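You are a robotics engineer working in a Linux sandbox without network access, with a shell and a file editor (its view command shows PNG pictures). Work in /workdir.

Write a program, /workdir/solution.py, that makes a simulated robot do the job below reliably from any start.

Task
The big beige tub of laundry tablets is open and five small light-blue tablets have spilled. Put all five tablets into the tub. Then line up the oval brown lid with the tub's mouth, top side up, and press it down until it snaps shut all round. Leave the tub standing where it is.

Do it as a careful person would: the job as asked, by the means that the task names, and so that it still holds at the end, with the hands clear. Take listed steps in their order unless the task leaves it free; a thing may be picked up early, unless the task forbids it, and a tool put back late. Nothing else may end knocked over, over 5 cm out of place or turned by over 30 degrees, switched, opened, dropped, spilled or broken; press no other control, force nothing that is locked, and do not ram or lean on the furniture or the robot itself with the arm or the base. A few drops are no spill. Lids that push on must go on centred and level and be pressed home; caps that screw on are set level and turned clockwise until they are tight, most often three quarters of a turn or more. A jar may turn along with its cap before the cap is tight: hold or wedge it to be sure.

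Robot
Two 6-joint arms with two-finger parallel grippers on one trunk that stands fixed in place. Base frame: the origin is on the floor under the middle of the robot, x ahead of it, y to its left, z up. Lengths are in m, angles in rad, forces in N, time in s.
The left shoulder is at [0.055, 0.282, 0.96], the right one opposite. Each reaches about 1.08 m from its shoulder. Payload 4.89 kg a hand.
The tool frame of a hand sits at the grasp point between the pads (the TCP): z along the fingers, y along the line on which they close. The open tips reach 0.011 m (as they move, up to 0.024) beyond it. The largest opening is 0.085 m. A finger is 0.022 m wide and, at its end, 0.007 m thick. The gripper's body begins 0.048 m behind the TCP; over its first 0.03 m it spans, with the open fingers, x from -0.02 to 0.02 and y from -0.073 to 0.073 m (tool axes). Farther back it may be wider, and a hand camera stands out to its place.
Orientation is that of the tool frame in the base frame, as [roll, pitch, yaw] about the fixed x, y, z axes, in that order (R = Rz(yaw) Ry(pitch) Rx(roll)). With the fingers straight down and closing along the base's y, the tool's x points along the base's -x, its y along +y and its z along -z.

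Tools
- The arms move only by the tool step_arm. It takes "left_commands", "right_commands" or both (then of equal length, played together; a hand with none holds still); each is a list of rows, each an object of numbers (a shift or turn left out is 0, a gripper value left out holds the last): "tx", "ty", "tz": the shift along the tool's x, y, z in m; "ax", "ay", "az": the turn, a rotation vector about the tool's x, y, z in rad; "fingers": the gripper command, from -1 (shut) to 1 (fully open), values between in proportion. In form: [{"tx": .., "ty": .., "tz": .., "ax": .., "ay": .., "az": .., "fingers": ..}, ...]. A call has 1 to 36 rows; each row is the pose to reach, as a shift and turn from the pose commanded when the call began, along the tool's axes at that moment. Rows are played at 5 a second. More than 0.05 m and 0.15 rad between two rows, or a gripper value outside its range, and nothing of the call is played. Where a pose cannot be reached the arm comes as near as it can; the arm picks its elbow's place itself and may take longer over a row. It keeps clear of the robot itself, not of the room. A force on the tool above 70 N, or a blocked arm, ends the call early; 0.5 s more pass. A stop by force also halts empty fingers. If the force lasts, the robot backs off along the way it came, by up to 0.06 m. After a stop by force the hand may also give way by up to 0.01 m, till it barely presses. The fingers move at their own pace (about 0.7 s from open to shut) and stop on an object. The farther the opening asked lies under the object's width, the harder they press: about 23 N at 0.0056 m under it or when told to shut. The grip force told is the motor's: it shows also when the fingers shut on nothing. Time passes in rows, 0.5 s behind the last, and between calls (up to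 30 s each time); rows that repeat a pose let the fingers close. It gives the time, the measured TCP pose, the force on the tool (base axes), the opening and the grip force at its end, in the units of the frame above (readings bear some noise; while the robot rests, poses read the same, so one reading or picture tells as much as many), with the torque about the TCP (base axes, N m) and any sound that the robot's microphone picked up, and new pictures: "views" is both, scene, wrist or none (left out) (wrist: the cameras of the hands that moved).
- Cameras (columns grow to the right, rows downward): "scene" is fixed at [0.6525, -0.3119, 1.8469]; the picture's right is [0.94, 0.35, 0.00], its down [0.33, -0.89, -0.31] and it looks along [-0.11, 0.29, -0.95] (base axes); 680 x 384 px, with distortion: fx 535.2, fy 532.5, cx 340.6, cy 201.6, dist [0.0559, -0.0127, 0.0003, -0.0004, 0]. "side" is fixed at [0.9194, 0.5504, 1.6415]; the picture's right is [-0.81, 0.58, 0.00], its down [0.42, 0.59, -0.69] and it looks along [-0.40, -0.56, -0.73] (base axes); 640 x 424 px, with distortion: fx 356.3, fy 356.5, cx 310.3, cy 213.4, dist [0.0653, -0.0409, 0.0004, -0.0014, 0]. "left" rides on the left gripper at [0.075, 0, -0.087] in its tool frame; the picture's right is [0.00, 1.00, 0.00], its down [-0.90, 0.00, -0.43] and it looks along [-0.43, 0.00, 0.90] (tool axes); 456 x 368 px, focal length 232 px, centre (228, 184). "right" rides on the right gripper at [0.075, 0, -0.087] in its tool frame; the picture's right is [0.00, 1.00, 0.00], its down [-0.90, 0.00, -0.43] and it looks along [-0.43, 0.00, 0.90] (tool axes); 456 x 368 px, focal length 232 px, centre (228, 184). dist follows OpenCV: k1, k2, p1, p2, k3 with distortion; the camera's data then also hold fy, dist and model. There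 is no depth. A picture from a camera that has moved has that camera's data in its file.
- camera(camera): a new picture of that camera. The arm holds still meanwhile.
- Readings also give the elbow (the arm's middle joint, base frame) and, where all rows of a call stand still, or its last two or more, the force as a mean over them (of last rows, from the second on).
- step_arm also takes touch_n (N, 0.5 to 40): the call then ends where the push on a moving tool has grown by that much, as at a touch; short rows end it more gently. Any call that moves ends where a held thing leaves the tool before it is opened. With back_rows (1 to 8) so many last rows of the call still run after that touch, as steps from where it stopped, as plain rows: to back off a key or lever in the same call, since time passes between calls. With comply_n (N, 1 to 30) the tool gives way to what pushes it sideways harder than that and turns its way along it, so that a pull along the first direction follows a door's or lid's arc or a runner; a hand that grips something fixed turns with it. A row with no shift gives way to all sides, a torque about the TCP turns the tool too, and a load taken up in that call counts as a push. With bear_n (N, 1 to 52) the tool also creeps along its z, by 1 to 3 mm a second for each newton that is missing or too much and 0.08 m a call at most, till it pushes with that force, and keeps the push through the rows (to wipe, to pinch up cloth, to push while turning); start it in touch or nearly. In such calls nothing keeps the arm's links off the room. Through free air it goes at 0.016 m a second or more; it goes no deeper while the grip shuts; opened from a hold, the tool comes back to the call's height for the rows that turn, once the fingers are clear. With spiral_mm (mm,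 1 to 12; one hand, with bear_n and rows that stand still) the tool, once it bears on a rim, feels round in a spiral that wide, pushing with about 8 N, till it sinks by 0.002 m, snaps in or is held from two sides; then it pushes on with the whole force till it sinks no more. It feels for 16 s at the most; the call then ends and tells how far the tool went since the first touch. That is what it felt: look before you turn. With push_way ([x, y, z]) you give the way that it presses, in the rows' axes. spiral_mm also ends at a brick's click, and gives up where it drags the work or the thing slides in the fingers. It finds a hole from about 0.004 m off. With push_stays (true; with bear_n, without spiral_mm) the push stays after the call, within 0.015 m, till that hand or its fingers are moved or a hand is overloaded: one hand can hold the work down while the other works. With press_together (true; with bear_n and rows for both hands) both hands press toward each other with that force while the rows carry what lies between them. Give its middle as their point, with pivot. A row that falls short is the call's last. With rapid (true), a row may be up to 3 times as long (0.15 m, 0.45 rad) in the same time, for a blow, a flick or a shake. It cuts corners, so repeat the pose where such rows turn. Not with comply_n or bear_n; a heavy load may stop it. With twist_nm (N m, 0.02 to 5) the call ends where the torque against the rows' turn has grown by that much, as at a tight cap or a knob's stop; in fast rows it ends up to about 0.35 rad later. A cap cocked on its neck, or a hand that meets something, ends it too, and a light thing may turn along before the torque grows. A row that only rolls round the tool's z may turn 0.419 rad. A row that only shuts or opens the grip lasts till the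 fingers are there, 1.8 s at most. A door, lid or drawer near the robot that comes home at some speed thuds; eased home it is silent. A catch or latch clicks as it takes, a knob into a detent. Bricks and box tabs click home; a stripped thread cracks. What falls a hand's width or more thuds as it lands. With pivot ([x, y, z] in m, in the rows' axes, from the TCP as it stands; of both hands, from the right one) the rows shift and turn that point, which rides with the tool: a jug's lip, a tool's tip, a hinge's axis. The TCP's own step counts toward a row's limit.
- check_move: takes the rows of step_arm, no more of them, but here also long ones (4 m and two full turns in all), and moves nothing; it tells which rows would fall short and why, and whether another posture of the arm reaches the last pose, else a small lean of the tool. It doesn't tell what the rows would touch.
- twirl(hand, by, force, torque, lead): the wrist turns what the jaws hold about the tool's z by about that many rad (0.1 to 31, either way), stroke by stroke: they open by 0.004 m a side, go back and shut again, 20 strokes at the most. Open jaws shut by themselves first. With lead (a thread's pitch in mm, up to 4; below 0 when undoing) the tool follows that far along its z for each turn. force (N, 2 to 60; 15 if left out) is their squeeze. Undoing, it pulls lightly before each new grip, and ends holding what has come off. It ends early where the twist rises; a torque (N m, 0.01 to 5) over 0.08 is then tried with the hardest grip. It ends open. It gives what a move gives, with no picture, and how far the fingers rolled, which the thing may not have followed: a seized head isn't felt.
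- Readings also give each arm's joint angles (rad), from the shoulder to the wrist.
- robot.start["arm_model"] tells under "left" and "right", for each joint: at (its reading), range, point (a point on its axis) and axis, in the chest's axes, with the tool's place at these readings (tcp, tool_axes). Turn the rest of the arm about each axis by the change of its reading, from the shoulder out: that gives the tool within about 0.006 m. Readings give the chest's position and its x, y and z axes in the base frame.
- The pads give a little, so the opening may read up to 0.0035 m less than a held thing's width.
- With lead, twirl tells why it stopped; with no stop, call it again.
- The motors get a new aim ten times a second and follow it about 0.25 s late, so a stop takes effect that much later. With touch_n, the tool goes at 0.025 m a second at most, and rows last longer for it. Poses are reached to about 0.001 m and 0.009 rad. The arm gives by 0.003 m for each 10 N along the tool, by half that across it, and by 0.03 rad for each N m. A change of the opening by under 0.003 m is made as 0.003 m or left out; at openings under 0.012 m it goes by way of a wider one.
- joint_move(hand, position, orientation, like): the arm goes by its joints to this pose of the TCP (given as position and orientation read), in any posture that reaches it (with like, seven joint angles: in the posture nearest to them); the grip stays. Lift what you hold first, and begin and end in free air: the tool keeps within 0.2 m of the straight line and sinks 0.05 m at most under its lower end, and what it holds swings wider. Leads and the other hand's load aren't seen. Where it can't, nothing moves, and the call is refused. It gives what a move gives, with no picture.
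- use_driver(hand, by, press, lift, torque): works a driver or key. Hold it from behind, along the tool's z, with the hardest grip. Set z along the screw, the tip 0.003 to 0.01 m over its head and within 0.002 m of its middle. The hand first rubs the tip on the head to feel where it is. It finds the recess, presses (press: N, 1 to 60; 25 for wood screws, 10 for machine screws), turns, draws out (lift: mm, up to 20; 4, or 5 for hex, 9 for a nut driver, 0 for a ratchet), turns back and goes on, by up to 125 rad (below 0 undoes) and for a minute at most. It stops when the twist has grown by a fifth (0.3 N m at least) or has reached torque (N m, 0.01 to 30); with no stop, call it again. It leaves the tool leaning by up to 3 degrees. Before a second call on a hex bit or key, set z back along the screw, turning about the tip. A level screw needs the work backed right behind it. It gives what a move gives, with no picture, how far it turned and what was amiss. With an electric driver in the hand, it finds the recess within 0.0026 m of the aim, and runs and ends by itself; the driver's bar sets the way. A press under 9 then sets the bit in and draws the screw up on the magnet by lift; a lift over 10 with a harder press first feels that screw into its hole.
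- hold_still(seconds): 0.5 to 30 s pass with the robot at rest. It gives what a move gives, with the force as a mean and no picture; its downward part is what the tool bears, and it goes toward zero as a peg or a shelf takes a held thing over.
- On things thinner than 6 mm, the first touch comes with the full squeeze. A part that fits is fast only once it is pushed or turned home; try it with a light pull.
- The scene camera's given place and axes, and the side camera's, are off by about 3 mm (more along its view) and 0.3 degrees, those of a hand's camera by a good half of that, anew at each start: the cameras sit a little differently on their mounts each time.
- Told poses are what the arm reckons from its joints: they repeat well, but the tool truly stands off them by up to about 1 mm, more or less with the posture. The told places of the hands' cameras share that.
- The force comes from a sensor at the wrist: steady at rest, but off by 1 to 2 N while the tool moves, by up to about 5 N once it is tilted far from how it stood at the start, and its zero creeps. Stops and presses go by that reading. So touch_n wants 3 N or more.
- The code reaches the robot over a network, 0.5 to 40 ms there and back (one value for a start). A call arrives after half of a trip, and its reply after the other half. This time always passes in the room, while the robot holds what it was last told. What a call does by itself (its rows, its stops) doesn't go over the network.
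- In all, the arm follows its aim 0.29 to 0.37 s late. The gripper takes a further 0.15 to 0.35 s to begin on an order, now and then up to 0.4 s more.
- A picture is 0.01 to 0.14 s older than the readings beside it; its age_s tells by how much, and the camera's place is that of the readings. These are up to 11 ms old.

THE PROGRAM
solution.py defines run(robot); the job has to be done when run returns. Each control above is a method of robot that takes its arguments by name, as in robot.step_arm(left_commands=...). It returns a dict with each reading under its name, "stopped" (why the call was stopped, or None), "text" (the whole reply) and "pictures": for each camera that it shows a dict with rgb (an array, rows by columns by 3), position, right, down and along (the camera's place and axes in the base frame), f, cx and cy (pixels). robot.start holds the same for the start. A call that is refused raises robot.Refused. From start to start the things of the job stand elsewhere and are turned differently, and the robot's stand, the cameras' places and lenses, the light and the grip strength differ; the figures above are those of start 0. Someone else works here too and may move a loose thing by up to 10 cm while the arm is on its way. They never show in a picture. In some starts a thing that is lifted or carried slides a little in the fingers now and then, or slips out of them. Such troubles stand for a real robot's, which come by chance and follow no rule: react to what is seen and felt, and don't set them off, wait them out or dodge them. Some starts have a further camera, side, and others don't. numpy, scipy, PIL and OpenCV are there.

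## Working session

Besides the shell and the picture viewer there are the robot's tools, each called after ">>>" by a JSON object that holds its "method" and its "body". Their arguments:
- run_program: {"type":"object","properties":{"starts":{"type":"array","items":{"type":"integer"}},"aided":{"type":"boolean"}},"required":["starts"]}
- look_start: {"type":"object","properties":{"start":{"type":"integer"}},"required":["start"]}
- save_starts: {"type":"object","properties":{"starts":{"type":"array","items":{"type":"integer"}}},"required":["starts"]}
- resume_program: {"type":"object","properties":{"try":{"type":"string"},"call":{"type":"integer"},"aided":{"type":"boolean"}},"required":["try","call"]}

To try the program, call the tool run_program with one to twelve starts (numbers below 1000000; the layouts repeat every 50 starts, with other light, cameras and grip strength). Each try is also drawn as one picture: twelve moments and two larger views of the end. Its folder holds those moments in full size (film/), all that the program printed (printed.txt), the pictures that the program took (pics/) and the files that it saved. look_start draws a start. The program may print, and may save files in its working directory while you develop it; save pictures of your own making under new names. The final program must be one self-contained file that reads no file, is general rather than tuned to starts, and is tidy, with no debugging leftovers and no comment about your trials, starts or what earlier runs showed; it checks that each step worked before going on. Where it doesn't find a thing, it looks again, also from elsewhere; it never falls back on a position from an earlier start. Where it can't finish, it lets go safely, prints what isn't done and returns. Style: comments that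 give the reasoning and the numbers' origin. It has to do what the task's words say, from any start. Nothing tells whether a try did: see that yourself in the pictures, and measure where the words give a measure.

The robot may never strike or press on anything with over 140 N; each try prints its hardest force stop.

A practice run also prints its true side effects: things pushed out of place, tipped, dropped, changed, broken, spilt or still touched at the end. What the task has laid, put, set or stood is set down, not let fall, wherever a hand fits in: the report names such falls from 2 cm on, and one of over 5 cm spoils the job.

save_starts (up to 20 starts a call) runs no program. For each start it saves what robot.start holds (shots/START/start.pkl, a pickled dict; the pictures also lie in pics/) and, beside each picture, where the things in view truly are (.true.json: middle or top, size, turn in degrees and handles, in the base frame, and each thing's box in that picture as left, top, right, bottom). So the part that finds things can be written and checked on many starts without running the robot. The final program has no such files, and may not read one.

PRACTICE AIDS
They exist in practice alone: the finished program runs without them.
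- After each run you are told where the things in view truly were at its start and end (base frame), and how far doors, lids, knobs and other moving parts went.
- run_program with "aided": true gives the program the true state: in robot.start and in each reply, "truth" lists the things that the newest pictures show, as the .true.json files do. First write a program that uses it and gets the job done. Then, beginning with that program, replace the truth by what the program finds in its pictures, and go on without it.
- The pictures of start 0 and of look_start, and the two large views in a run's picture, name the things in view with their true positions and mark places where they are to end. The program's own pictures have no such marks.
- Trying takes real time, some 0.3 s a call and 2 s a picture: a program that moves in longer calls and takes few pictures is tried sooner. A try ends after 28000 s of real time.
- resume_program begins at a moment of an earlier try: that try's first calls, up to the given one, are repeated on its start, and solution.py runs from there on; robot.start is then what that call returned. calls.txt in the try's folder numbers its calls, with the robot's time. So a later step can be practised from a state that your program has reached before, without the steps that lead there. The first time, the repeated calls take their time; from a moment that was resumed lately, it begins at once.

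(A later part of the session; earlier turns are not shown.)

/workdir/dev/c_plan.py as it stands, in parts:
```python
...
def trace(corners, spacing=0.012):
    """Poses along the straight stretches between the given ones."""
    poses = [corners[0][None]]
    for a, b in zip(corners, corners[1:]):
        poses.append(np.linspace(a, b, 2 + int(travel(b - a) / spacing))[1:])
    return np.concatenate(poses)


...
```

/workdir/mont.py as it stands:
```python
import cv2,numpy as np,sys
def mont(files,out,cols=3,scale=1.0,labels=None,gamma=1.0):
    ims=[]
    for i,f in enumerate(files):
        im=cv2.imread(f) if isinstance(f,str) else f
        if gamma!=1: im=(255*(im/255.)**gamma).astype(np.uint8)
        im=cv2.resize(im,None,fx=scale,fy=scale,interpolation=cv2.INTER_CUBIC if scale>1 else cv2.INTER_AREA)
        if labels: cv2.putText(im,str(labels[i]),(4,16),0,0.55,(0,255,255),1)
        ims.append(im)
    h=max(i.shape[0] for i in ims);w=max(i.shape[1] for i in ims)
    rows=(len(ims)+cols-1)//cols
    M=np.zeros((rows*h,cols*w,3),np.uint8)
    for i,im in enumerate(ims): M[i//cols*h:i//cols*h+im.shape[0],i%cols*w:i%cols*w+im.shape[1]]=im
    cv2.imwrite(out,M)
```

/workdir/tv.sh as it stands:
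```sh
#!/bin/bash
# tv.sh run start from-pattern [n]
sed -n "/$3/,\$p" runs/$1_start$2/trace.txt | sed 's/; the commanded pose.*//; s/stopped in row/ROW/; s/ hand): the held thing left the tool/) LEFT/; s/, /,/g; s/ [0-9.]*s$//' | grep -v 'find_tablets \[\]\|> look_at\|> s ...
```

View /workdir/v/in.png

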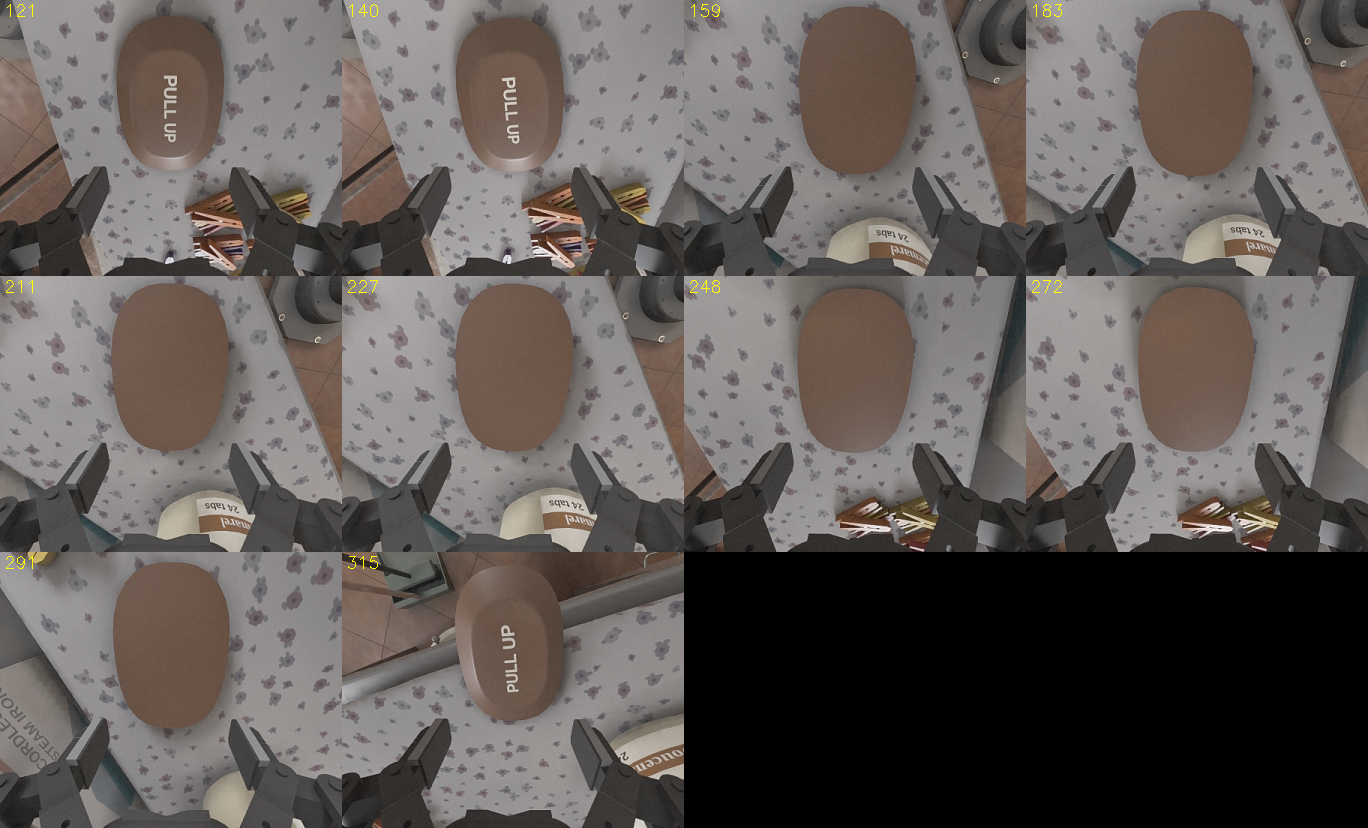

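```bash
cd /workdir && ls runs/020_start37/pics | grep png | tr '\n' ' '; echo; sed -n 98,108p runs/020_start37/calls.txt | cut -c1-120
```

```text
000_left.png 000_right.png 000_scene.png 000_side.png 003_scene.png 004_right.png 005_left.png 006_side.png 010_left.png 017_left.png 024_left.png 033_scene.png 034_right.png 035_left.png 036_side.png 040_left.png 047_left.png 055_left.png 062_left.png 070_left.png 079_scene.png 080_right.png 081_left.png 082_side.png 086_left.png 093_left.png 100_scene.png 101_right.png 102_left.png 103_side.png 105_left.png 107_left.png 110_left.png 113_right.png 117_left.png 119_left.png 121_left.png 125_right.png 128_right.png 131_right.png 146_right.png 152_scene.png 153_right.png 154_left.png 155_side.png 157_right.png 171_right.png 173_right.png 181_right.png 
98 219.6 s step_arm
99 222.4 s step_arm
100 222.5 s camera
101 225.6 s step_arm
102 229.1 s step_arm
103 229.1 s camera
104 232.7 s step_arm
105 232.7 s camera
106 234.3 s step_arm
107 236.2 s step_arm
108 237.7 s step_arm
```

```bash
cd /workdir && cat > pics.py <<'EOF'
import re,glob
def pics(run,s):
    """call number -> file"""
    t=open(f'runs/{run}_start{s}/trace.txt').read()
    fs=[f for f in sorted(glob.glob(f'runs/{run}_start{s}/pics/*.png')) if '/000_' not in f]
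    ns=[int(n) for n in re.findall(r'#(\d+) pic',t)]
    return dict(zip(ns,fs[-len(ns):])),t
EOF
cat > t_in.py <<'EOF'
import cv2,sys,re,numpy as np
from mont import mont
from pics import pics
ims=[]
for s in (37,0,3,31,11,12,23,43):
    P,t=pics('020',s); t=t[t.index('> measure_mouth'):]
    n,h=re.search(r'#(\d+) pic (\w+)',t).groups()
    im=cv2.imread(P[int(n)])[0:260,110:350]
    ims.append(cv2.resize((255*(im/255.)**0.6).astype(np.uint8),None,fx=1.3,fy=1.3))
mont(ims,'v/in.png',4,1)
EOF
python t_in.py
```

```text
(no output)
```

View /workdir/v/in.png

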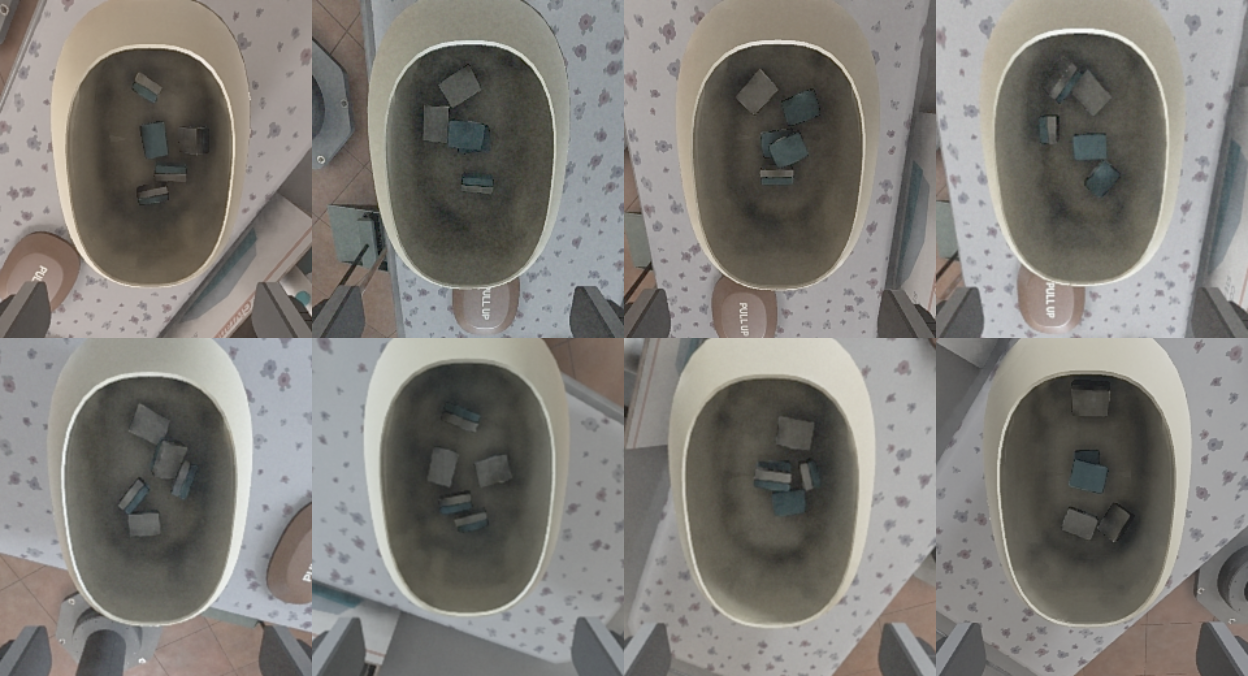

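>>> {"method": "run_program", "body": {"starts": [4,5,6,7,10,13,14,15,16,32,34,35]}}

```text
start 4: the program ran to its end; ended at 306 s after 142 calls; force stops 0; side effects: none; picture: runs/021_start4/film.png
truly, at the start (base frame, m): laundry tablet middle [0.911, 0.335, 0.775], turned -42.0 degrees; laundry tablet tub middle [0.775, 0.067, 0.872], turned -23.0 degrees; laundry tablet middle [0.805, 0.222, 0.775], turned -176.0 degrees; laundry tablet middle [0.925, 0.24, 0.775], turned -106.0 degrees; laundry tablet middle [0.745, 0.337, 0.775], turned 122.0 degrees; laundry tablet middle [0.654, 0.281, 0.775], turned -6.0 degrees
truly, at the end (base frame, m): laundry tablet tub middle [0.775, 0.067, 0.872], turned -23.0 degrees
truly, parts that move: contact plate of the iron dock slides from 0 (shut) to 4 (open) mm: -0 at the start, -0 to -0 on the way, -0 at the end; top desk drawer slides from 0 (shut) to 400 (open) mm: 0 at the start, 0 to 0 on the way, 0 at the end; iron dial turns from 0 (shut) to 180 (open) degrees: 180 at the start, 180 to 180 on the way, 180 at the end; iron box lid turns from 0 (shut) to 110 (open) degrees: 100 at the start, 100 to 100 on the way, 100 at the end; iron box flap turns from 0 (shut) to 150 (open) degrees: 11.9 at the start, 11.9 to 11.9 on the way, 11.9 at the end; wide desk drawer slides from 0 (shut) to 400 (open) mm: 0 at the start, 0 to 0 on the way, 0 at the end; clothes peg jaw turns from 0 (shut) to 18 (open) degrees: -0 at the start, -0 to -0 on the way, -0 at the end; clothes peg jaw turns from 0 (shut) to 18 (open) degrees: -0 at the start, -0 to -0 on the way, -0 at the end
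Trying again: stopped in row 7 (left hand): the force on the tool changed by as much as was asked.
Trying again: the lid slipped out of the fingers.

start 5: the program ran to its end; ended at 527 s after 276 calls; force stops 0; side effects: none; picture: runs/021_start5/film.png
truly, at the start (base frame, m): laundry tablet middle [0.816, 0.185, 0.775], turned -151.0 degrees; laundry tablet tub middle [0.778, -0.019, 0.872], turned -176.0 degrees; laundry tablet middle [0.608, 0.289, 0.775], turned -68.0 degrees; laundry tablet middle [0.626, 0.135, 0.775], turned 23.0 degrees; laundry tablet middle [0.875, 0.12, 0.775], turned 114.0 degrees; laundry tablet middle [0.842, 0.254, 0.775], turned -97.0 degrees
truly, at the end (base frame, m): laundry tablet tub middle [0.773, -0.021, 0.872], turned -178.0 degrees
truly, parts that move: top desk drawer slides from 0 (shut) to 400 (open) mm: 0 at the start, 0 to 0 on the way, 0 at the end; contact plate of the iron dock slides from 0 (shut) to 4 (open) mm: -0 at the start, -0 to -0 on the way, -0 at the end; iron dial turns from 0 (shut) to 180 (open) degrees: 180 at the start, 180 to 180 on the way, 180 at the end; iron box lid turns from 0 (shut) to 110 (open) degrees: 100 at the start, 100 to 100 on the way, 100 at the end; iron box flap turns from 0 (shut) to 150 (open) degrees: 11.9 at the start, 11.9 to 11.9 on the way, 11.9 at the end; clothes peg jaw turns from 0 (shut) to 18 (open) degrees: -0 at the start, -0 to -0 on the way, -0 at the end; clothes peg jaw turns from 0 (shut) to 18 (open) degrees: -0 at the start, -0 to -0 on the way, -0 at the end; wide desk drawer slides from 0 (shut) to 400 (open) mm: 0 at the start, 0 to 0 on the way, 0 at the end
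Trying again: the fingers missed a tablet.
Trying again: the right arm has no clear way.
Trying again: the right arm has no clear way.
Trying again: the right arm has no clear way.
Trying again: the right arm has no clear way.
Trying again: the right arm has no clear way.
Trying again: the right arm has no clear way.
Trying again: the right arm has no clear way.

start 6: the program ran to its end; ended at 311 s after 170 calls; force stops 0; side effects: none; picture: runs/021_start6/film.png
truly, at the start (base frame, m): laundry tablet middle [0.885, 0.196, 0.775], turned 145.0 degrees; laundry tablet tub middle [0.773, -0.018, 0.872], turned 158.0 degrees; laundry tablet middle [0.752, 0.233, 0.775], turned -61.0 degrees; laundry tablet middle [0.608, 0.246, 0.775], turned 22.0 degrees; laundry tablet middle [0.82, 0.217, 0.775], turned 130.0 degrees; laundry tablet middle [0.608, 0.186, 0.775], turned 16.0 degrees
truly, at the end (base frame, m): laundry tablet tub middle [0.774, -0.018, 0.872], turned 158.0 degrees
truly, parts that move: top desk drawer slides from 0 (shut) to 400 (open) mm: 0 at the start, 0 to 0 on the way, 0 at the end; contact plate of the iron dock slides from 0 (shut) to 4 (open) mm: -0 at the start, -0 to -0 on the way, -0 at the end; iron dial turns from 0 (shut) to 180 (open) degrees: 180 at the start, 180 to 180 on the way, 180 at the end; iron box lid turns from 0 (shut) to 110 (open) degrees: 100 at the start, 100 to 100 on the way, 100 at the end; iron box flap turns from 0 (shut) to 150 (open) degrees: 11.9 at the start, 11.9 to 11.9 on the way, 11.9 at the end; wide desk drawer slides from 0 (shut) to 400 (open) mm: 0 at the start, 0 to 0 on the way, 0 at the end; clothes peg jaw turns from 0 (shut) to 18 (open) degrees: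 -0 at the start, -0 to -0 on the way, -0 at the end; clothes peg jaw turns from 0 (shut) to 18 (open) degrees: -0 at the start, -0 to -0 on the way, -0 at the end
Trying again: the fingers missed a tablet.
Trying again: no hand can get at a tablet.
Trying again: no hand can get at a tablet.
Trying again: no hand can get at a tablet.
Trying again: no hand can get at a tablet.

start 7: the program ran to its end; ended at 225 s after 114 calls; force stops 0; side effects: none; picture: runs/021_start7/film.png
truly, at the start (base frame, m): laundry tablet middle [0.656, 0.139, 0.775], turned 8.0 degrees; laundry tablet tub middle [0.773, -0.015, 0.872], turned -105.0 degrees; laundry tablet middle [0.779, 0.185, 0.775], turned -142.0 degrees; laundry tablet middle [0.706, 0.246, 0.775], turned -76.0 degrees; laundry tablet middle [0.862, 0.236, 0.775], turned 36.0 degrees; laundry tablet middle [0.594, -0.008, 0.775], turned 109.0 degrees
truly, at the end (base frame, m): laundry tablet middle [0.753, -0.054, 0.79], turned 28.0 degrees; laundry tablet tub middle [0.772, -0.015, 0.872], turned -105.0 degrees; laundry tablet middle [0.781, -0.069, 0.779], turned -142.0 degrees
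truly, parts that move: top desk drawer slides from 0 (shut) to 400 (open) mm: 0 at the start, 0 to 0 on the way, 0 at the end; contact plate of the iron dock slides from 0 (shut) to 4 (open) mm: -0 at the start, -0 to -0 on the way, -0 at the end; iron dial turns from 0 (shut) to 180 (open) degrees: 180 at the start, 180 to 180 on the way, 180 at the end; iron box lid turns from 0 (shut) to 110 (open) degrees: 100 at the start, 100 to 100 on the way, 100 at the end; iron box flap turns from 0 (shut) to 150 (open) degrees: 11.9 at the start, 11.9 to 11.9 on the way, 11.9 at the end; wide desk drawer slides from 0 (shut) to 400 (open) mm: 0 at the start, 0 to 0 on the way, 0 at the end; clothes peg jaw turns from 0 (shut) to 18 (open) degrees: -0 at the start, -0 to -0 on the way, -0 at the end; clothes peg jaw turns from 0 (shut) to 18 (open) degrees: -0 at the start, -0 to -0 on the way, -0 at the end

start 10: the program ran to its end; ended at 229 s after 110 calls; force stops 0; side effects: none; picture: runs/021_start10/film.png
truly, at the start (base frame, m): laundry tablet middle [0.787, 0.083, 0.775], turned -171.0 degrees; laundry tablet tub middle [0.717, -0.068, 0.872], turned -5.0 degrees; laundry tablet middle [0.87, 0.299, 0.775], turned -55.0 degrees; laundry tablet middle [0.713, 0.087, 0.775], turned -12.0 degrees; laundry tablet middle [0.855, 0.106, 0.775], turned 72.0 degrees; laundry tablet middle [0.617, 0.137, 0.775], turned -14.0 degrees
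truly, at the end (base frame, m): laundry tablet tub middle [0.716, -0.069, 0.872], turned -4.0 degrees
truly, parts that move: contact plate of the iron dock slides from 0 (shut) to 4 (open) mm: -0 at the start, -0 to -0 on the way, -0 at the end; top desk drawer slides from 0 (shut) to 400 (open) mm: 0 at the start, 0 to 0 on the way, 0 at the end; iron dial turns from 0 (shut) to 180 (open) degrees: 180 at the start, 180 to 180 on the way, 180 at the end; iron box flap turns from 0 (shut) to 150 (open) degrees: 11.9 at the start, 11.9 to 11.9 on the way, 11.9 at the end; iron box lid turns from 0 (shut) to 110 (open) degrees: 100 at the start, 100 to 100 on the way, 100 at the end; clothes peg jaw turns from 0 (shut) to 18 (open) degrees: -0 at the start, -0 to -0 on the way, -0 at the end; clothes peg jaw turns from 0 (shut) to 18 (open) degrees: -0 at the start, -0 to -0 on the way, -0 at the end; clothes peg jaw turns from 0 (shut) to 18 (open) degrees: -0 at the start, -0 to -0 on the way, -0 at the end

start 13: the program ran to its end; ended at 280 s after 148 calls; force stops 0; side effects: none; picture: runs/021_start13/film.png
truly, at the start (base frame, m): laundry tablet middle [0.85, 0.193, 0.775], turned 7.0 degrees; laundry tablet tub middle [0.813, -0.034, 0.872], turned -76.0 degrees; laundry tablet middle [0.79, 0.22, 0.775], turned -60.0 degrees; laundry tablet middle [0.721, 0.229, 0.775], turned -172.0 degrees; laundry tablet middle [0.636, 0.216, 0.775], turned 36.0 degrees; laundry tablet middle [0.702, 0.129, 0.775], turned -8.0 degrees
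truly, at the end (base frame, m): laundry tablet tub middle [0.813, -0.034, 0.872], turned -76.0 degrees
truly, parts that move: top desk drawer slides from 0 (shut) to 400 (open) mm: 0 at the start, 0 to 0 on the way, 0 at the end; contact plate of the iron dock slides from 0 (shut) to 4 (open) mm: -0 at the start, -0 to -0 on the way, -0 at the end; iron dial turns from 0 (shut) to 180 (open) degrees: 180 at the start, 180 to 180 on the way, 180 at the end; iron box lid turns from 0 (shut) to 110 (open) degrees: 100 at the start, 100 to 100 on the way, 100 at the end; iron box flap turns from 0 (shut) to 150 (open) degrees: 11.9 at the start, 11.9 to 11.9 on the way, 11.9 at the end; clothes peg jaw turns from 0 (shut) to 18 (open) degrees: -0 at the start, -0 to -0 on the way, -0 at the end; wide desk drawer slides from 0 (shut) to 400 (open) mm: 0 at the start, 0 to 0 on the way, 0 at the end; clothes peg jaw turns from 0 (shut) to 18 (open) degrees: -0 at the start, -0 to -0 on the way, -0 at the end
Trying again: the tablet slipped out of the fingers.
Trying again: the tablet slipped out of the fingers.
Trying again: the lid slipped out of the fingers.

start 14: the program ran to its end; ended at 227 s after 115 calls; force stops 0; side effects: none; picture: runs/021_start14/film.png
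truly, at the start (base frame, m): laundry tablet middle [0.856, 0.227, 0.775], turned 74.0 degrees; laundry tablet tub middle [0.75, -0.04, 0.872], turned -90.0 degrees; laundry tablet middle [0.754, 0.177, 0.775], turned -1.0 degrees; laundry tablet middle [0.594, 0.213, 0.775], turned 138.0 degrees; laundry tablet middle [0.872, 0.012, 0.775], turned 46.0 degrees; laundry tablet middle [0.623, 0.002, 0.775], turned -151.0 degrees
truly, at the end (base frame, m): laundry tablet tub middle [0.75, -0.04, 0.872], turned -90.0 degrees
truly, parts that move: top desk drawer slides from 0 (shut) to 400 (open) mm: 0 at the start, 0 to 0 on the way, 0 at the end; iron dial turns from 0 (shut) to 180 (open) degrees: 180 at the start, 180 to 180 on the way, 180 at the end; iron box lid turns from 0 (shut) to 110 (open) degrees: 100 at the start, 100 to 100 on the way, 100 at the end; iron box flap turns from 0 (shut) to 150 (open) degrees: 11.9 at the start, 11.9 to 11.9 on the way, 11.9 at the end; wide desk drawer slides from 0 (shut) to 400 (open) mm: 0 at the start, 0 to 0 on the way, 0 at the end; clothes peg jaw turns from 0 (shut) to 18 (open) degrees: -0 at the start, -0 to -0 on the way, -0 at the end; clothes peg jaw turns from 0 (shut) to 18 (open) degrees: -0 at the start, -0 to -0 on the way, -0 at the end; contact plate of the iron dock slides from 0 (shut) to 4 (open) mm: -0 at the start, -0 to -0 on the way, -0 at the end

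start 15: the program ran to its end; ended at 223 s after 110 calls; force stops 0; side effects: none; picture: runs/021_start15/film.png
truly, at the start (base frame, m): laundry tablet middle [0.782, 0.155, 0.775], turned -52.0 degrees; laundry tablet tub middle [0.69, -0.041, 0.872], turned -174.0 degrees; laundry tablet middle [0.651, 0.188, 0.775], turned -126.0 degrees; laundry tablet middle [0.625, 0.29, 0.775], turned 145.0 degrees; laundry tablet middle [0.777, 0.215, 0.775], turned -78.0 degrees; laundry tablet middle [0.613, 0.085, 0.775], turned 167.0 degrees
truly, at the end (base frame, m): laundry tablet tub middle [0.69, -0.041, 0.872], turned -174.0 degrees
truly, parts that move: top desk drawer slides from 0 (shut) to 400 (open) mm: 0 at the start, 0 to 0 on the way, 0 at the end; contact plate of the iron dock slides from 0 (shut) to 4 (open) mm: -0 at the start, -0 to -0 on the way, -0 at the end; iron dial turns from 0 (shut) to 180 (open) degrees: 180 at the start, 180 to 180 on the way, 180 at the end; iron box flap turns from 0 (shut) to 150 (open) degrees: 11.9 at the start, 11.9 to 11.9 on the way, 11.9 at the end; clothes peg jaw turns from 0 (shut) to 18 (open) degrees: -0 at the start, -0 to -0 on the way, -0 at the end; iron box lid turns from 0 (shut) to 110 (open) degrees: 100 at the start, 100 to 100 on the way, 100 at the end; clothes peg jaw turns from 0 (shut) to 18 (open) degrees: -0 at the start, -0 to -0 on the way, -0 at the end; wide desk drawer slides from 0 (shut) to 400 (open) mm: 0 at the start, 0 to 0 on the way, 0 at the end

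start 16: the program ran to its end; ended at 235 s after 107 calls; force stops 0; side effects: none; picture: runs/021_start16/film.png
truly, at the start (base frame, m): laundry tablet middle [0.877, -0.003, 0.775], turned 104.0 degrees; laundry tablet tub middle [0.666, -0.081, 0.872], turned -63.0 degrees; laundry tablet middle [0.715, 0.216, 0.775], turned -66.0 degrees; laundry tablet middle [0.886, 0.118, 0.775], turned 138.0 degrees; laundry tablet middle [0.639, 0.178, 0.775], turned -111.0 degrees; laundry tablet middle [0.696, 0.094, 0.775], turned 119.0 degrees
truly, at the end (base frame, m): laundry tablet middle [0.68, -0.033, 0.784], turned -62.0 degrees; laundry tablet tub middle [0.666, -0.079, 0.872], turned -63.0 degrees; laundry tablet middle [0.644, -0.024, 0.779], turned -160.0 degrees; laundry tablet middle [0.628, -0.063, 0.779], turned -46.0 degrees
truly, parts that move: top desk drawer slides from 0 (shut) to 400 (open) mm: 0 at the start, 0 to 0 on the way, 0 at the end; contact plate of the iron dock slides from 0 (shut) to 4 (open) mm: -0 at the start, -0 to -0 on the way, -0 at the end; iron dial turns from 0 (shut) to 180 (open) degrees: 180 at the start, 180 to 180 on the way, 180 at the end; clothes peg jaw turns from 0 (shut) to 18 (open) degrees: -0 at the start, -0 to -0 on the way, -0 at the end; iron box flap turns from 0 (shut) to 150 (open) degrees: 11.9 at the start, 11.9 to 11.9 on the way, 11.9 at the end; clothes peg jaw turns from 0 (shut) to 18 (open) degrees: -0 at the start, -0 to -0 on the way, -0 at the end; wide desk drawer slides from 0 (shut) to 400 (open) mm: 0 at the start, 0 to 0 on the way, 0 at the end; clothes peg jaw turns from 0 (shut) to 18 (open) degrees: -0 at the start, -0 to -0 on the way, -0 at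 the end

start 32: the program ran to its end; ended at 248 s after 113 calls; force stops 0; side effects: none; picture: runs/021_start32/film.png
truly, at the start (base frame, m): laundry tablet middle [0.842, 0.107, 0.775], turned 31.0 degrees; laundry tablet tub middle [0.799, -0.025, 0.872], turned 1.0 degrees; laundry tablet middle [0.807, 0.201, 0.775], turned -16.0 degrees; laundry tablet middle [0.683, 0.139, 0.775], turned 99.0 degrees; laundry tablet middle [0.612, 0.072, 0.775], turned 66.0 degrees; laundry tablet middle [0.632, 0.13, 0.775], turned -2.0 degrees
truly, at the end (base frame, m): laundry tablet tub middle [0.799, -0.026, 0.872], turned 0.0 degrees
truly, parts that move: top desk drawer slides from 0 (shut) to 400 (open) mm: 0 at the start, 0 to 0 on the way, 0 at the end; iron dial turns from 0 (shut) to 180 (open) degrees: 180 at the start, 180 to 180 on the way, 180 at the end; iron box lid turns from 0 (shut) to 110 (open) degrees: 100 at the start, 100 to 100 on the way, 100 at the end; iron box flap turns from 0 (shut) to 150 (open) degrees: 11.9 at the start, 11.9 to 11.9 on the way, 11.9 at the end; wide desk drawer slides from 0 (shut) to 400 (open) mm: 0 at the start, 0 to 0 on the way, 0 at the end; clothes peg jaw turns from 0 (shut) to 18 (open) degrees: -0 at the start, -0 to -0 on the way, -0 at the end; clothes peg jaw turns from 0 (shut) to 18 (open) degrees: -0 at the start, -0 to -0 on the way, -0 at the end; contact plate of the iron dock slides from 0 (shut) to 4 (open) mm: -0 at the start, -0 to -0 on the way, -0 at the end

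start 34: the program ran to its end; ended at 241 s after 111 calls; force stops 0; side effects: none; picture: runs/021_start34/film.png
truly, at the start (base frame, m): laundry tablet middle [0.803, 0.288, 0.775], turned 122.0 degrees; laundry tablet tub middle [0.666, -0.067, 0.872], turned -180.0 degrees; laundry tablet middle [0.549, 0.236, 0.775], turned -47.0 degrees; laundry tablet middle [0.796, 0.224, 0.775], turned -166.0 degrees; laundry tablet middle [0.807, 0.014, 0.775], turned -1.0 degrees; laundry tablet middle [0.558, 0.083, 0.775], turned -1.0 degrees
truly, at the end (base frame, m): laundry tablet tub middle [0.666, -0.068, 0.872], turned -180.0 degrees
truly, parts that move: contact plate of the iron dock slides from 0 (shut) to 4 (open) mm: -0 at the start, -0 to -0 on the way, -0 at the end; top desk drawer slides from 0 (shut) to 400 (open) mm: 0 at the start, 0 to 0 on the way, 0 at the end; iron dial turns from 0 (shut) to 180 (open) degrees: 180 at the start, 180 to 180 on the way, 180 at the end; iron box flap turns from 0 (shut) to 150 (open) degrees: 11.9 at the start, 11.9 to 11.9 on the way, 11.9 at the end; iron box lid turns from 0 (shut) to 110 (open) degrees: 100 at the start, 100 to 100 on the way, 100 at the end; clothes peg jaw turns from 0 (shut) to 18 (open) degrees: -0 at the start, -0 to -0 on the way, -0 at the end; clothes peg jaw turns from 0 (shut) to 18 (open) degrees: -0 at the start, -0 to -0 on the way, -0 at the end; clothes peg jaw turns from 0 (shut) to 18 (open) degrees: -0 at the start, -0 to -0 on the way, -0 at the end

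start 35: the program ran to its end; ended at 297 s after 148 calls; force stops 0; side effects: none; picture: runs/021_start35/film.png
truly, at the start (base frame, m): laundry tablet middle [0.839, 0.054, 0.775], turned 119.0 degrees; laundry tablet tub middle [0.7, 0.01, 0.872], turned -90.0 degrees; laundry tablet middle [0.781, 0.277, 0.775], turned 155.0 degrees; laundry tablet middle [0.548, 0.077, 0.775], turned -37.0 degrees; laundry tablet middle [0.751, 0.219, 0.775], turned 119.0 degrees; laundry tablet middle [0.569, 0.182, 0.775], turned -8.0 degrees
truly, at the end (base frame, m): laundry tablet tub middle [0.701, 0.01, 0.872], turned -90.0 degrees
truly, parts that move: contact plate of the iron dock slides from 0 (shut) to 4 (open) mm: -0 at the start, -0 to -0 on the way, -0 at the end; top desk drawer slides from 0 (shut) to 400 (open) mm: 0 at the start, 0 to 0 on the way, 0 at the end; iron dial turns from 0 (shut) to 180 (open) degrees: 180 at the start, 180 to 180 on the way, 180 at the end; iron box lid turns from 0 (shut) to 110 (open) degrees: 100 at the start, 100 to 100 on the way, 100 at the end; iron box flap turns from 0 (shut) to 150 (open) degrees: 11.9 at the start, 11.9 to 11.9 on the way, 11.9 at the end; wide desk drawer slides from 0 (shut) to 400 (open) mm: 0 at the start, 0 to 0 on the way, 0 at the end; clothes peg jaw turns from 0 (shut) to 18 (open) degrees: -0 at the start, -0 to -0 on the way, -0 at the end; clothes peg jaw turns from 0 (shut) to 18 (open) degrees: -0 at the start, -0 to -0 on the way, -0 at the end
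Trying again: the lid slipped out of the fingers.
Trying again: the lid slipped out of the fingers.
```

```bash
cd /workdir && ./tv.sh 021 5 'recover the fingers missed' 48 190 | grep -v 'pic \|fit_mouth\|find_lid'; echo ......; grep 'tablet_grasp\|recover\|> put_in' runs/021_start5/trace.txt | sed -n '8,60p' | cut -c1-130
```

```text
> recover the fingers missed a tablet
  #13 t22 l n6 [0.6084,0.2879,0.8486] [-68.1,0.3,0.1] F [-0.1,-0.9,0.8] w 0.0515 0.0 
> survey
  #14 t26 l n13 [0.3993,0.4008,1.22] [0.0,0.0,-0.2] F [-0.6,-1.1,1.1] w 0.0515 0.0 
  #15 t27 l n2 [0.3994,0.4008,1.2199] [0.0,-0.1,-0.2] F [-0.5,-0.7,0.9] w 0.0853 0.0 
    find_tablets [T([0.627,0.134] y22 h18 s0.68),T([0.634,0.22] y114 h18 s0.64),T([0.878,0.118] y112 h18 s0.60),T([0.844,0.253] y76 h18 s0.45),T([0.818,0.184] y28 h18 s0.42)]
    find_tablets [T([0.628,0.134] y28 h18 s0.46),T([0.637,0.225] y112 h18 s0.46)]
    find_tablets [T([0.635,0.216] y118 h18 s0.50),T([0.627,0.128] y28 h18 s0.50)]
    find_tablets [T([0.634,0.216] y108 h18 s0.54),T([0.626,0.129] y12 h18 s0.51),T([0.872,0.115] y346 h38 s0.48),T([0.817,0.178] y24 h18 s0.39),T([0.843,0.247] y92 h18 s0.37)]
    find_tub O([0.7784,-0.0224,0.9782] y4.2 s0.94 t0.0)
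> take_tablet
    tablet_grasp G(left m0.018 [0.844,0.253,0.792,1.326,0.0,0.0] o0.052 w0.028)
  #20 t34 l n2 [0.3994,0.4008,1.2199] [0.0,-0.1,-0.2] F [-0.5,-0.9,1.2] w 0.0525 0.1 
  #21 t37 l n16 [0.8444,0.2527,0.8632] [75.8,0.0,-0.1] F [-1.0,-0.7,0.2] w 0.0525 0.1 
    find_tablets [T([0.817,0.182] y28 h18 s0.96),T([0.844,0.252] y82 h18 s0.89)]
    tablet_grasp G(left m0.023 [0.844,0.252,0.792,1.431,0.0,0.0] o0.052 w0.028)
  #23 t42 l n9 [0.8446,0.2521,0.7929] [82.1,0.1,0.1] F [-0.7,-0.6,1.4] w 0.0525 0.1 
  #24 t44 l n2 [0.8448,0.252,0.793] [82.0,0.2,0.1] F [0.1,-0.6,3.7] w 0.028 32.8 
  #25 t46 l n8 [0.8436,0.2522,0.8678] [82.0,0.1,0.1] F [-0.4,-0.4,0.0] w 0.028 32.3 
> put_in_tub
  #26 t50 l n15 [0.7793,-0.0223,1.0384] [94.5,-0.4,0.1] F [-0.4,-0.5,0.4] w 0.028 32.6 
  #28 t55 l n11 [0.7814,-0.0224,0.9288] [94.0,0.0,-0.1] F [0.1,-0.7,0.5] w 0.028 32.8 
  #29 t57 l n2 [0.7814,-0.0224,0.9288] [94.0,0.0,-0.1] F [0.2,-0.6,1.3] w 0.04 0.1  heard: thud
  #30 t59 l n7 [0.7809,-0.0223,1.0382] [94.5,0.2,-0.2] F [0.0,-0.5,0.6] w 0.04 0.0 
> take_tablet
    tablet_grasp G(left m0.021 [0.634,0.22,0.792,1.99,-0.0,0.0] o0.052 w0.028)
  #31 t61 l n2 [0.7809,-0.0223,1.0385] [94.5,0.2,-0.2] F [-0.4,-0.5,0.2] w 0.052 0.1 
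  #32 t64 l n13 [0.6346,0.221,0.863] [113.9,0.1,0.0] F [0.2,-0.7,1.2] w 0.052 0.0 
    find_tablets [T([0.629,0.132] y24 h18 s0.92),T([0.636,0.22] y112 h18 s0.90)]
    tablet_grasp G(left m0.023 [0.636,0.22,0.792,1.955,-0.0,0.0] o0.052 w0.028)
  #34 t69 l n7 [0.6363,0.2203,0.7923] [112.3,0.0,0.1] F [-0.2,-0.3,0.5] w 0.052 0.1 
  #35 t70 l n2 [0.6363,0.2203,0.7924] [111.9,0.1,0.2] F [-0.5,-0.9,0.4] w 0.028 33.2 
  #36 t73 l n8 [0.6353,0.2199,0.869] [111.9,-0.5,-0.1] F [-0.4,-0.3,-0.1] w 0.028 32.8 
> put_in_tub
  #37 t76 l n13 [0.7816,-0.0216,1.0386] [94.3,0.2,0.3] F [-0.8,-0.2,0.3] w 0.028 32.6 
......
    tablet_grasp G(left m0.023 [0.636, 0.22, 0.792, 1.955, -0.0, 0.0] o0.052 w0.028) 0.0s
> put_in_tub
    tablet_grasp G(left m0.021 [0.629, 0.132, 0.792, 0.419, 0.0, 0.0] o0.052 w0.028) 0.1s
    tablet_grasp G(left m0.023 [0.626, 0.131, 0.792, 0.384, 0.0, 0.0] o0.052 w0.028) 0.1s
> put_in_tub
    tablet_grasp G(left m0.021 [0.817, 0.182, 0.792, 0.489, 0.0, 0.0] o0.052 w0.028) 0.1s
    tablet_grasp G(left m0.023 [0.816, 0.182, 0.792, 0.524, 0.0, 0.0] o0.052 w0.028) 0.1s
> put_in_tub
    tablet_grasp G(left m0.020 [0.878, 0.118, 0.792, -1.187, 0.0, -0.0] o0.052 w0.028) 0.1s
    tablet_grasp G(left m0.023 [0.874, 0.12, 0.792, -1.152, 0.0, -0.0] o0.052 w0.028) 0.1s
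> put_in_tub
> recover the right arm has no clear way
> recover the right arm has no clear way
> recover the right arm has no clear way
> recover the right arm has no clear way
> recover the right arm has no clear way
> recover the right arm has no clear way
> recover the right arm has no clear way
```

```bash
cd /workdir && ./tv.sh 021 6 'recover the fingers missed' 200 190 | grep 'find_tablets\|tablet_grasp\|recover\|> put_in\|find_tub' | head -44
```

```text
> recover the fingers missed a tablet
    find_tablets [T([0.91,-0.123] y94 h18 s0.39)]
    find_tub O([0.7713,-0.0241,0.978] y157.5 s0.54 t0.0)
    find_tablets [T([0.91,-0.124] y94 h18 s0.43)]
    find_tub O([0.7713,-0.0241,0.978] y157.4 s0.54 t0.0)
    tablet_grasp None
> recover no hand can get at a tablet
    find_tablets [T([0.91,-0.124] y94 h18 s0.37)]
    find_tub O([0.7713,-0.0241,0.978] y157.5 s0.54 t0.0)
    find_tablets [T([0.911,-0.124] y94 h18 s0.42)]
    find_tub O([0.7713,-0.0241,0.978] y157.5 s0.55 t0.0)
    tablet_grasp None
> recover no hand can get at a tablet
    find_tablets [T([0.911,-0.126] y94 h18 s0.39)]
    find_tub O([0.7713,-0.0241,0.978] y157.6 s0.54 t0.0)
    find_tablets [T([0.91,-0.125] y94 h18 s0.41)]
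    find_tub O([0.7713,-0.0241,0.978] y157.5 s0.54 t0.0)
    tablet_grasp None
> recover no hand can get at a tablet
    find_tablets [T([0.911,-0.122] y94 h18 s0.41)]
    find_tub O([0.7713,-0.0241,0.978] y157.5 s0.54 t0.0)
    find_tablets [T([0.91,-0.124] y94 h18 s0.40)]
    find_tub O([0.7713,-0.0241,0.978] y157.5 s0.54 t0.0)
    tablet_grasp G(right m-0.010 [0.903,-0.127,0.798,-0.014,0.059,0.184] o0.062 w0.038)
    tablet_grasp None
> recover no hand can get at a tablet
    find_tub O([0.7713,-0.0241,0.978] y157.5 s0.54 t0.0)
    find_tub O([0.7713,-0.0241,0.978] y157.5 s0.55 t0.0)
```

```bash
cd /workdir && for s in 4 13 35; do echo == $s; sed -n '/> pinch_lid/,$p' runs/021_start$s/trace.txt | grep -B6 'left the tool' | grep -v 'pic\|see_lid' | sed 's/; the commanded pose.*//; s/, /,/g' | cut -c1-170;  sed -n '/> pinch_lid/,$p' runs/021_start$s/trace.txt | grep 'find_lid O' | cut -c1-90; done
```

```text
== 4
  #85 t203 r n4 [0.7494,-0.2666,0.7799] [-90.1,-0.1,0.3] F [-0.1,-0.1,0.8] w 0.0851 0.0 
  #86 t204 r n4 [0.7492,-0.2581,0.78] [-90.1,-0.1,-0.2] F [-0.1,-0.3,0.5] w 0.0851 0.1 
  #87 t206 r n2 [0.7491,-0.2581,0.7804] [-90.1,-0.1,-0.2] F [0.4,-0.1,0.6] w 0.0847 21.5 
  #88 t207 r n2 [0.749,-0.258,0.7805] [-90.0,-0.1,-0.1] F [-0.3,-0.1,2.5] w 0.0844 39.0 
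  #89 t209 r n6 [0.749,-0.2589,0.8042] [-90.1,-0.1,-0.2] F [-0.3,0.1,0.0] w 0.0844 38.3 
> lay_lid
  #90 t216 r n36 [0.755,-0.1144,0.9318] [18.3,0.1,0.1] F [0.1,0.0,-0.2] w 0.0389 1.9 stopped in row 31 (right hand): the held thing left the tool
    find_lid O([0.648, -0.141, 0.766] y30.0 s0.59 t0.0) 0.3s
    find_lid O([0.648, -0.141, 0.766] y30.0 s0.57 t0.0) 0.3s
    find_lid O([0.643, -0.146, 0.766] y24.0 s0.71 t0.0) 0.0s
== 13
  #97 t201 r n4 [0.6978,-0.3677,0.78] [-90.2,-0.3,-0.1] F [0.2,0.4,0.1] w 0.0853 0.0 
  #98 t202 r n4 [0.6986,-0.3597,0.7801] [-90.2,0.0,0.2] F [0.0,-0.3,0.0] w 0.0853 0.1 
  #99 t204 r n2 [0.6986,-0.3596,0.7805] [-90.2,0.1,0.2] F [-0.4,0.0,0.8] w 0.0828 18.9 
  #100 t205 r n2 [0.6986,-0.3596,0.7805] [-90.2,0.1,0.2] F [-0.5,-0.1,0.3] w 0.0828 18.7 
  #101 t207 r n6 [0.6981,-0.3595,0.8049] [-90.2,0.1,0.1] F [0.0,0.2,-1.3] w 0.0828 18.8 
> lay_lid
  #102 t209 r n19 [0.7168,-0.2998,0.8937] [-84.9,0.0,-0.4] F [-0.1,-0.2,-0.2] w 0.0 14.5 stopped in row 5 (right hand): the held thing left the tool
    find_lid O([0.705, -0.264, 0.766] y96.0 s0.77 t0.0) 0.3s
    find_lid O([0.706, -0.263, 0.766] y96.0 s0.84 t0.0) 0.1s
== 35
  #72 t174 r n4 [0.6503,-0.318,0.7801] [-89.9,0.1,0.0] F [0.1,-0.4,0.2] w 0.0853 0.0 
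  #73 t176 r n4 [0.6504,-0.31,0.7803] [-89.9,0.1,0.0] F [-0.2,-0.8,0.2] w 0.0853 0.0 
  #74 t177 r n2 [0.6503,-0.3099,0.7807] [-89.9,0.1,0.1] F [-1.4,-0.9,4.4] w 0.0837 34.8 
  #75 t179 r n2 [0.6503,-0.3099,0.7807] [-89.9,0.1,0.1] F [-0.2,-1.0,2.7] w 0.0837 35.0 
  #76 t180 r n6 [0.6511,-0.3098,0.8043] [-89.9,0.1,0.0] F [0.2,-0.3,-0.6] w 0.0837 34.8 
> lay_lid
  #77 t182 r n20 [0.6553,-0.2845,0.8826] [-95.0,-0.2,-0.4] F [0.4,-0.6,-0.2] w 0.0507 1.9 stopped in row 4 (right hand): the held thing left the tool
--
  #89 t201 r n4 [0.6527,-0.3152,0.7806] [-89.7,0.0,0.2] F [0.0,-0.2,0.8] w 0.0853 0.0 
  #90 t202 r n4 [0.6529,-0.3069,0.7799] [-90.2,-0.0,0.2] F [0.1,-0.5,0.1] w 0.0853 0.0 
  #91 t204 r n2 [0.6528,-0.3069,0.7803] [-90.1,-0.1,0.2] F [0.5,-0.9,0.6] w 0.0837 29.9 
  #92 t206 r n2 [0.6528,-0.3069,0.7803] [-90.1,-0.1,0.2] F [0.4,-0.9,0.1] w 0.0837 40.7 
  #93 t208 r n6 [0.653,-0.307,0.8042] [-90.1,-0.1,0.2] F [0.2,-0.6,-0.2] w 0.0837 40.4 
> lay_lid
  #94 t211 r n20 [0.68,-0.2145,1.02] [-91.3,0.3,-0.4] F [-0.2,-0.7,0.2] w 0.0304 1.8 stopped in row 12 (right hand): the held thing left the tool
    find_lid O([0.651, -0.243, 0.766] y90.0 s0.81 t0.0) 0.3s
    find_lid O([0.652, -0.248, 0.766] y90.0 s0.89 t0.0) 0.0s
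    find_lid O([0.687, -0.165, 0.766] y84.0 s0.72 t0.0) 0.3s
    find_lid O([0.688, -0.167, 0.766] y84.0 s0.88 t0.0) 0.0s
```

```bash
cd /workdir && ./tv.sh 021 5 '> close_tub' 34 200; python - <<'EOF'
from pics import pics
from mont import mont
import re,cv2
P,t=pics('021',6); t=t[t.index('recover no hand'):]
ns=[int(n) for n in re.findall(r'#(\d+) pic',t)][:4]; print([P[n] for n in ns])
mont([P[n] for n in ns],'v/in.png',2,1,gamma=0.7)
EOF
```

```text
> close_tub
> carry_lid
    lid_carry [right,1,O([0.7777,-0.0174,0.9786] y3.5 s0.68 t0.0),1]
> measure_mouth right
  #82 t191 r n27 [0.7462,-0.0183,1.0544] [183.6,-0.1,-0.1] F [0.6,0.1,1.1] w 0.0853 0.0 
  #83 pic right
    fit_mouth O([0.7777,-0.0183,0.9788] y4.6 s0.80 t0.0)
    fit_mouth O([0.7777,-0.0184,0.9793] y4.5 s0.80 t0.0)
> measure_lid right
  #84 t200 r n36 [0.7376,-0.1533,0.9878] [11.3,0.6,-4.0] F [0.5,0.3,0.0] w 0.0853 0.0 
  #85 t205 r n25 [0.6983,-0.2804,0.8517] [-90.3,-0.2,-0.1] F [0.0,0.4,0.9] w 0.0853 0.1 
  #86 pic right
    find_lid O([0.697,-0.251,0.766] y90.0 s0.86 t0.0)
    fit_lid O([0.6985,-0.2501,0.7664] y89.9 s0.82 t0.0)
> pinch_lid
  #87 t207 r n4 [0.6983,-0.3172,0.8075] [-90.0,-0.1,0.2] F [-0.2,0.0,0.4] w 0.0853 0.0 
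  #88 t209 r n4 [0.6984,-0.3181,0.7806] [-90.2,-0.0,-0.2] F [0.2,0.1,1.1] w 0.0853 0.0 
  #89 t210 r n4 [0.6985,-0.3094,0.7796] [-90.2,0.1,-0.2] F [0.5,-0.6,0.3] w 0.0853 0.0 
  #90 t212 r n2 [0.6984,-0.3094,0.78] [-90.2,0.3,0.2] F [-1.6,0.2,4.9] w 0.0835 19.6 
  #91 t213 r n2 [0.6982,-0.3094,0.7801] [-90.2,0.4,0.3] F [-0.6,-0.2,5.8] w 0.0835 32.0 
  #92 t215 r n6 [0.6982,-0.3095,0.8044] [-90.2,-0.4,0.1] F [0.8,-0.3,0.3] w 0.0835 32.3 
> lay_lid
  #93 t223 r n36 [0.7136,-0.126,0.9818] [65.5,0.0,-0.2] F [0.4,-0.4,0.4] w 0.0835 31.3 
  #94 t230 r n28 [0.7178,-0.023,1.0156] [184.4,-0.3,-0.1] F [0.3,0.0,0.7] w 0.0835 31.6 
  #95 pic right
    follow_print O([0.7779,-0.0177,1.0011] y184.1 s0.95 t0.8)
  #96 t232 r n5 [0.7171,-0.024,0.9998] [184.9,0.7,-0.3] F [1.1,-0.3,0.6] w 0.0835 31.6 
  #97 pic right
    follow_print O([0.7776,-0.0179,0.9862] y184.6 s0.95 t0.4)
  #98 t233 r n3 [0.7175,-0.0244,0.9956] [184.9,0.3,-0.0] F [1.4,0.4,1.2] w 0.0835 31.3 
  #99 t234 r n2 [0.7174,-0.0243,0.9944] [184.9,0.3,-0.0] F [1.4,0.3,0.9] w 0.0835 31.9 
  #100 t236 r n2 [0.7173,-0.0242,0.9945] [184.9,0.7,-0.2] F [1.1,-0.2,1.3] w 0.0853 0.1 
  #101 t238 r n7 [0.7091,-0.0252,1.0199] [184.9,0.0,-0.4] F [0.2,0.4,0.5] w 0.0853 0.1 
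> lid_lies_true
['runs/021_start6/pics/109_scene.png', 'runs/021_start6/pics/110_right.png', 'runs/021_start6/pics/111_left.png', 'runs/021_start6/pics/112_side.png']
```

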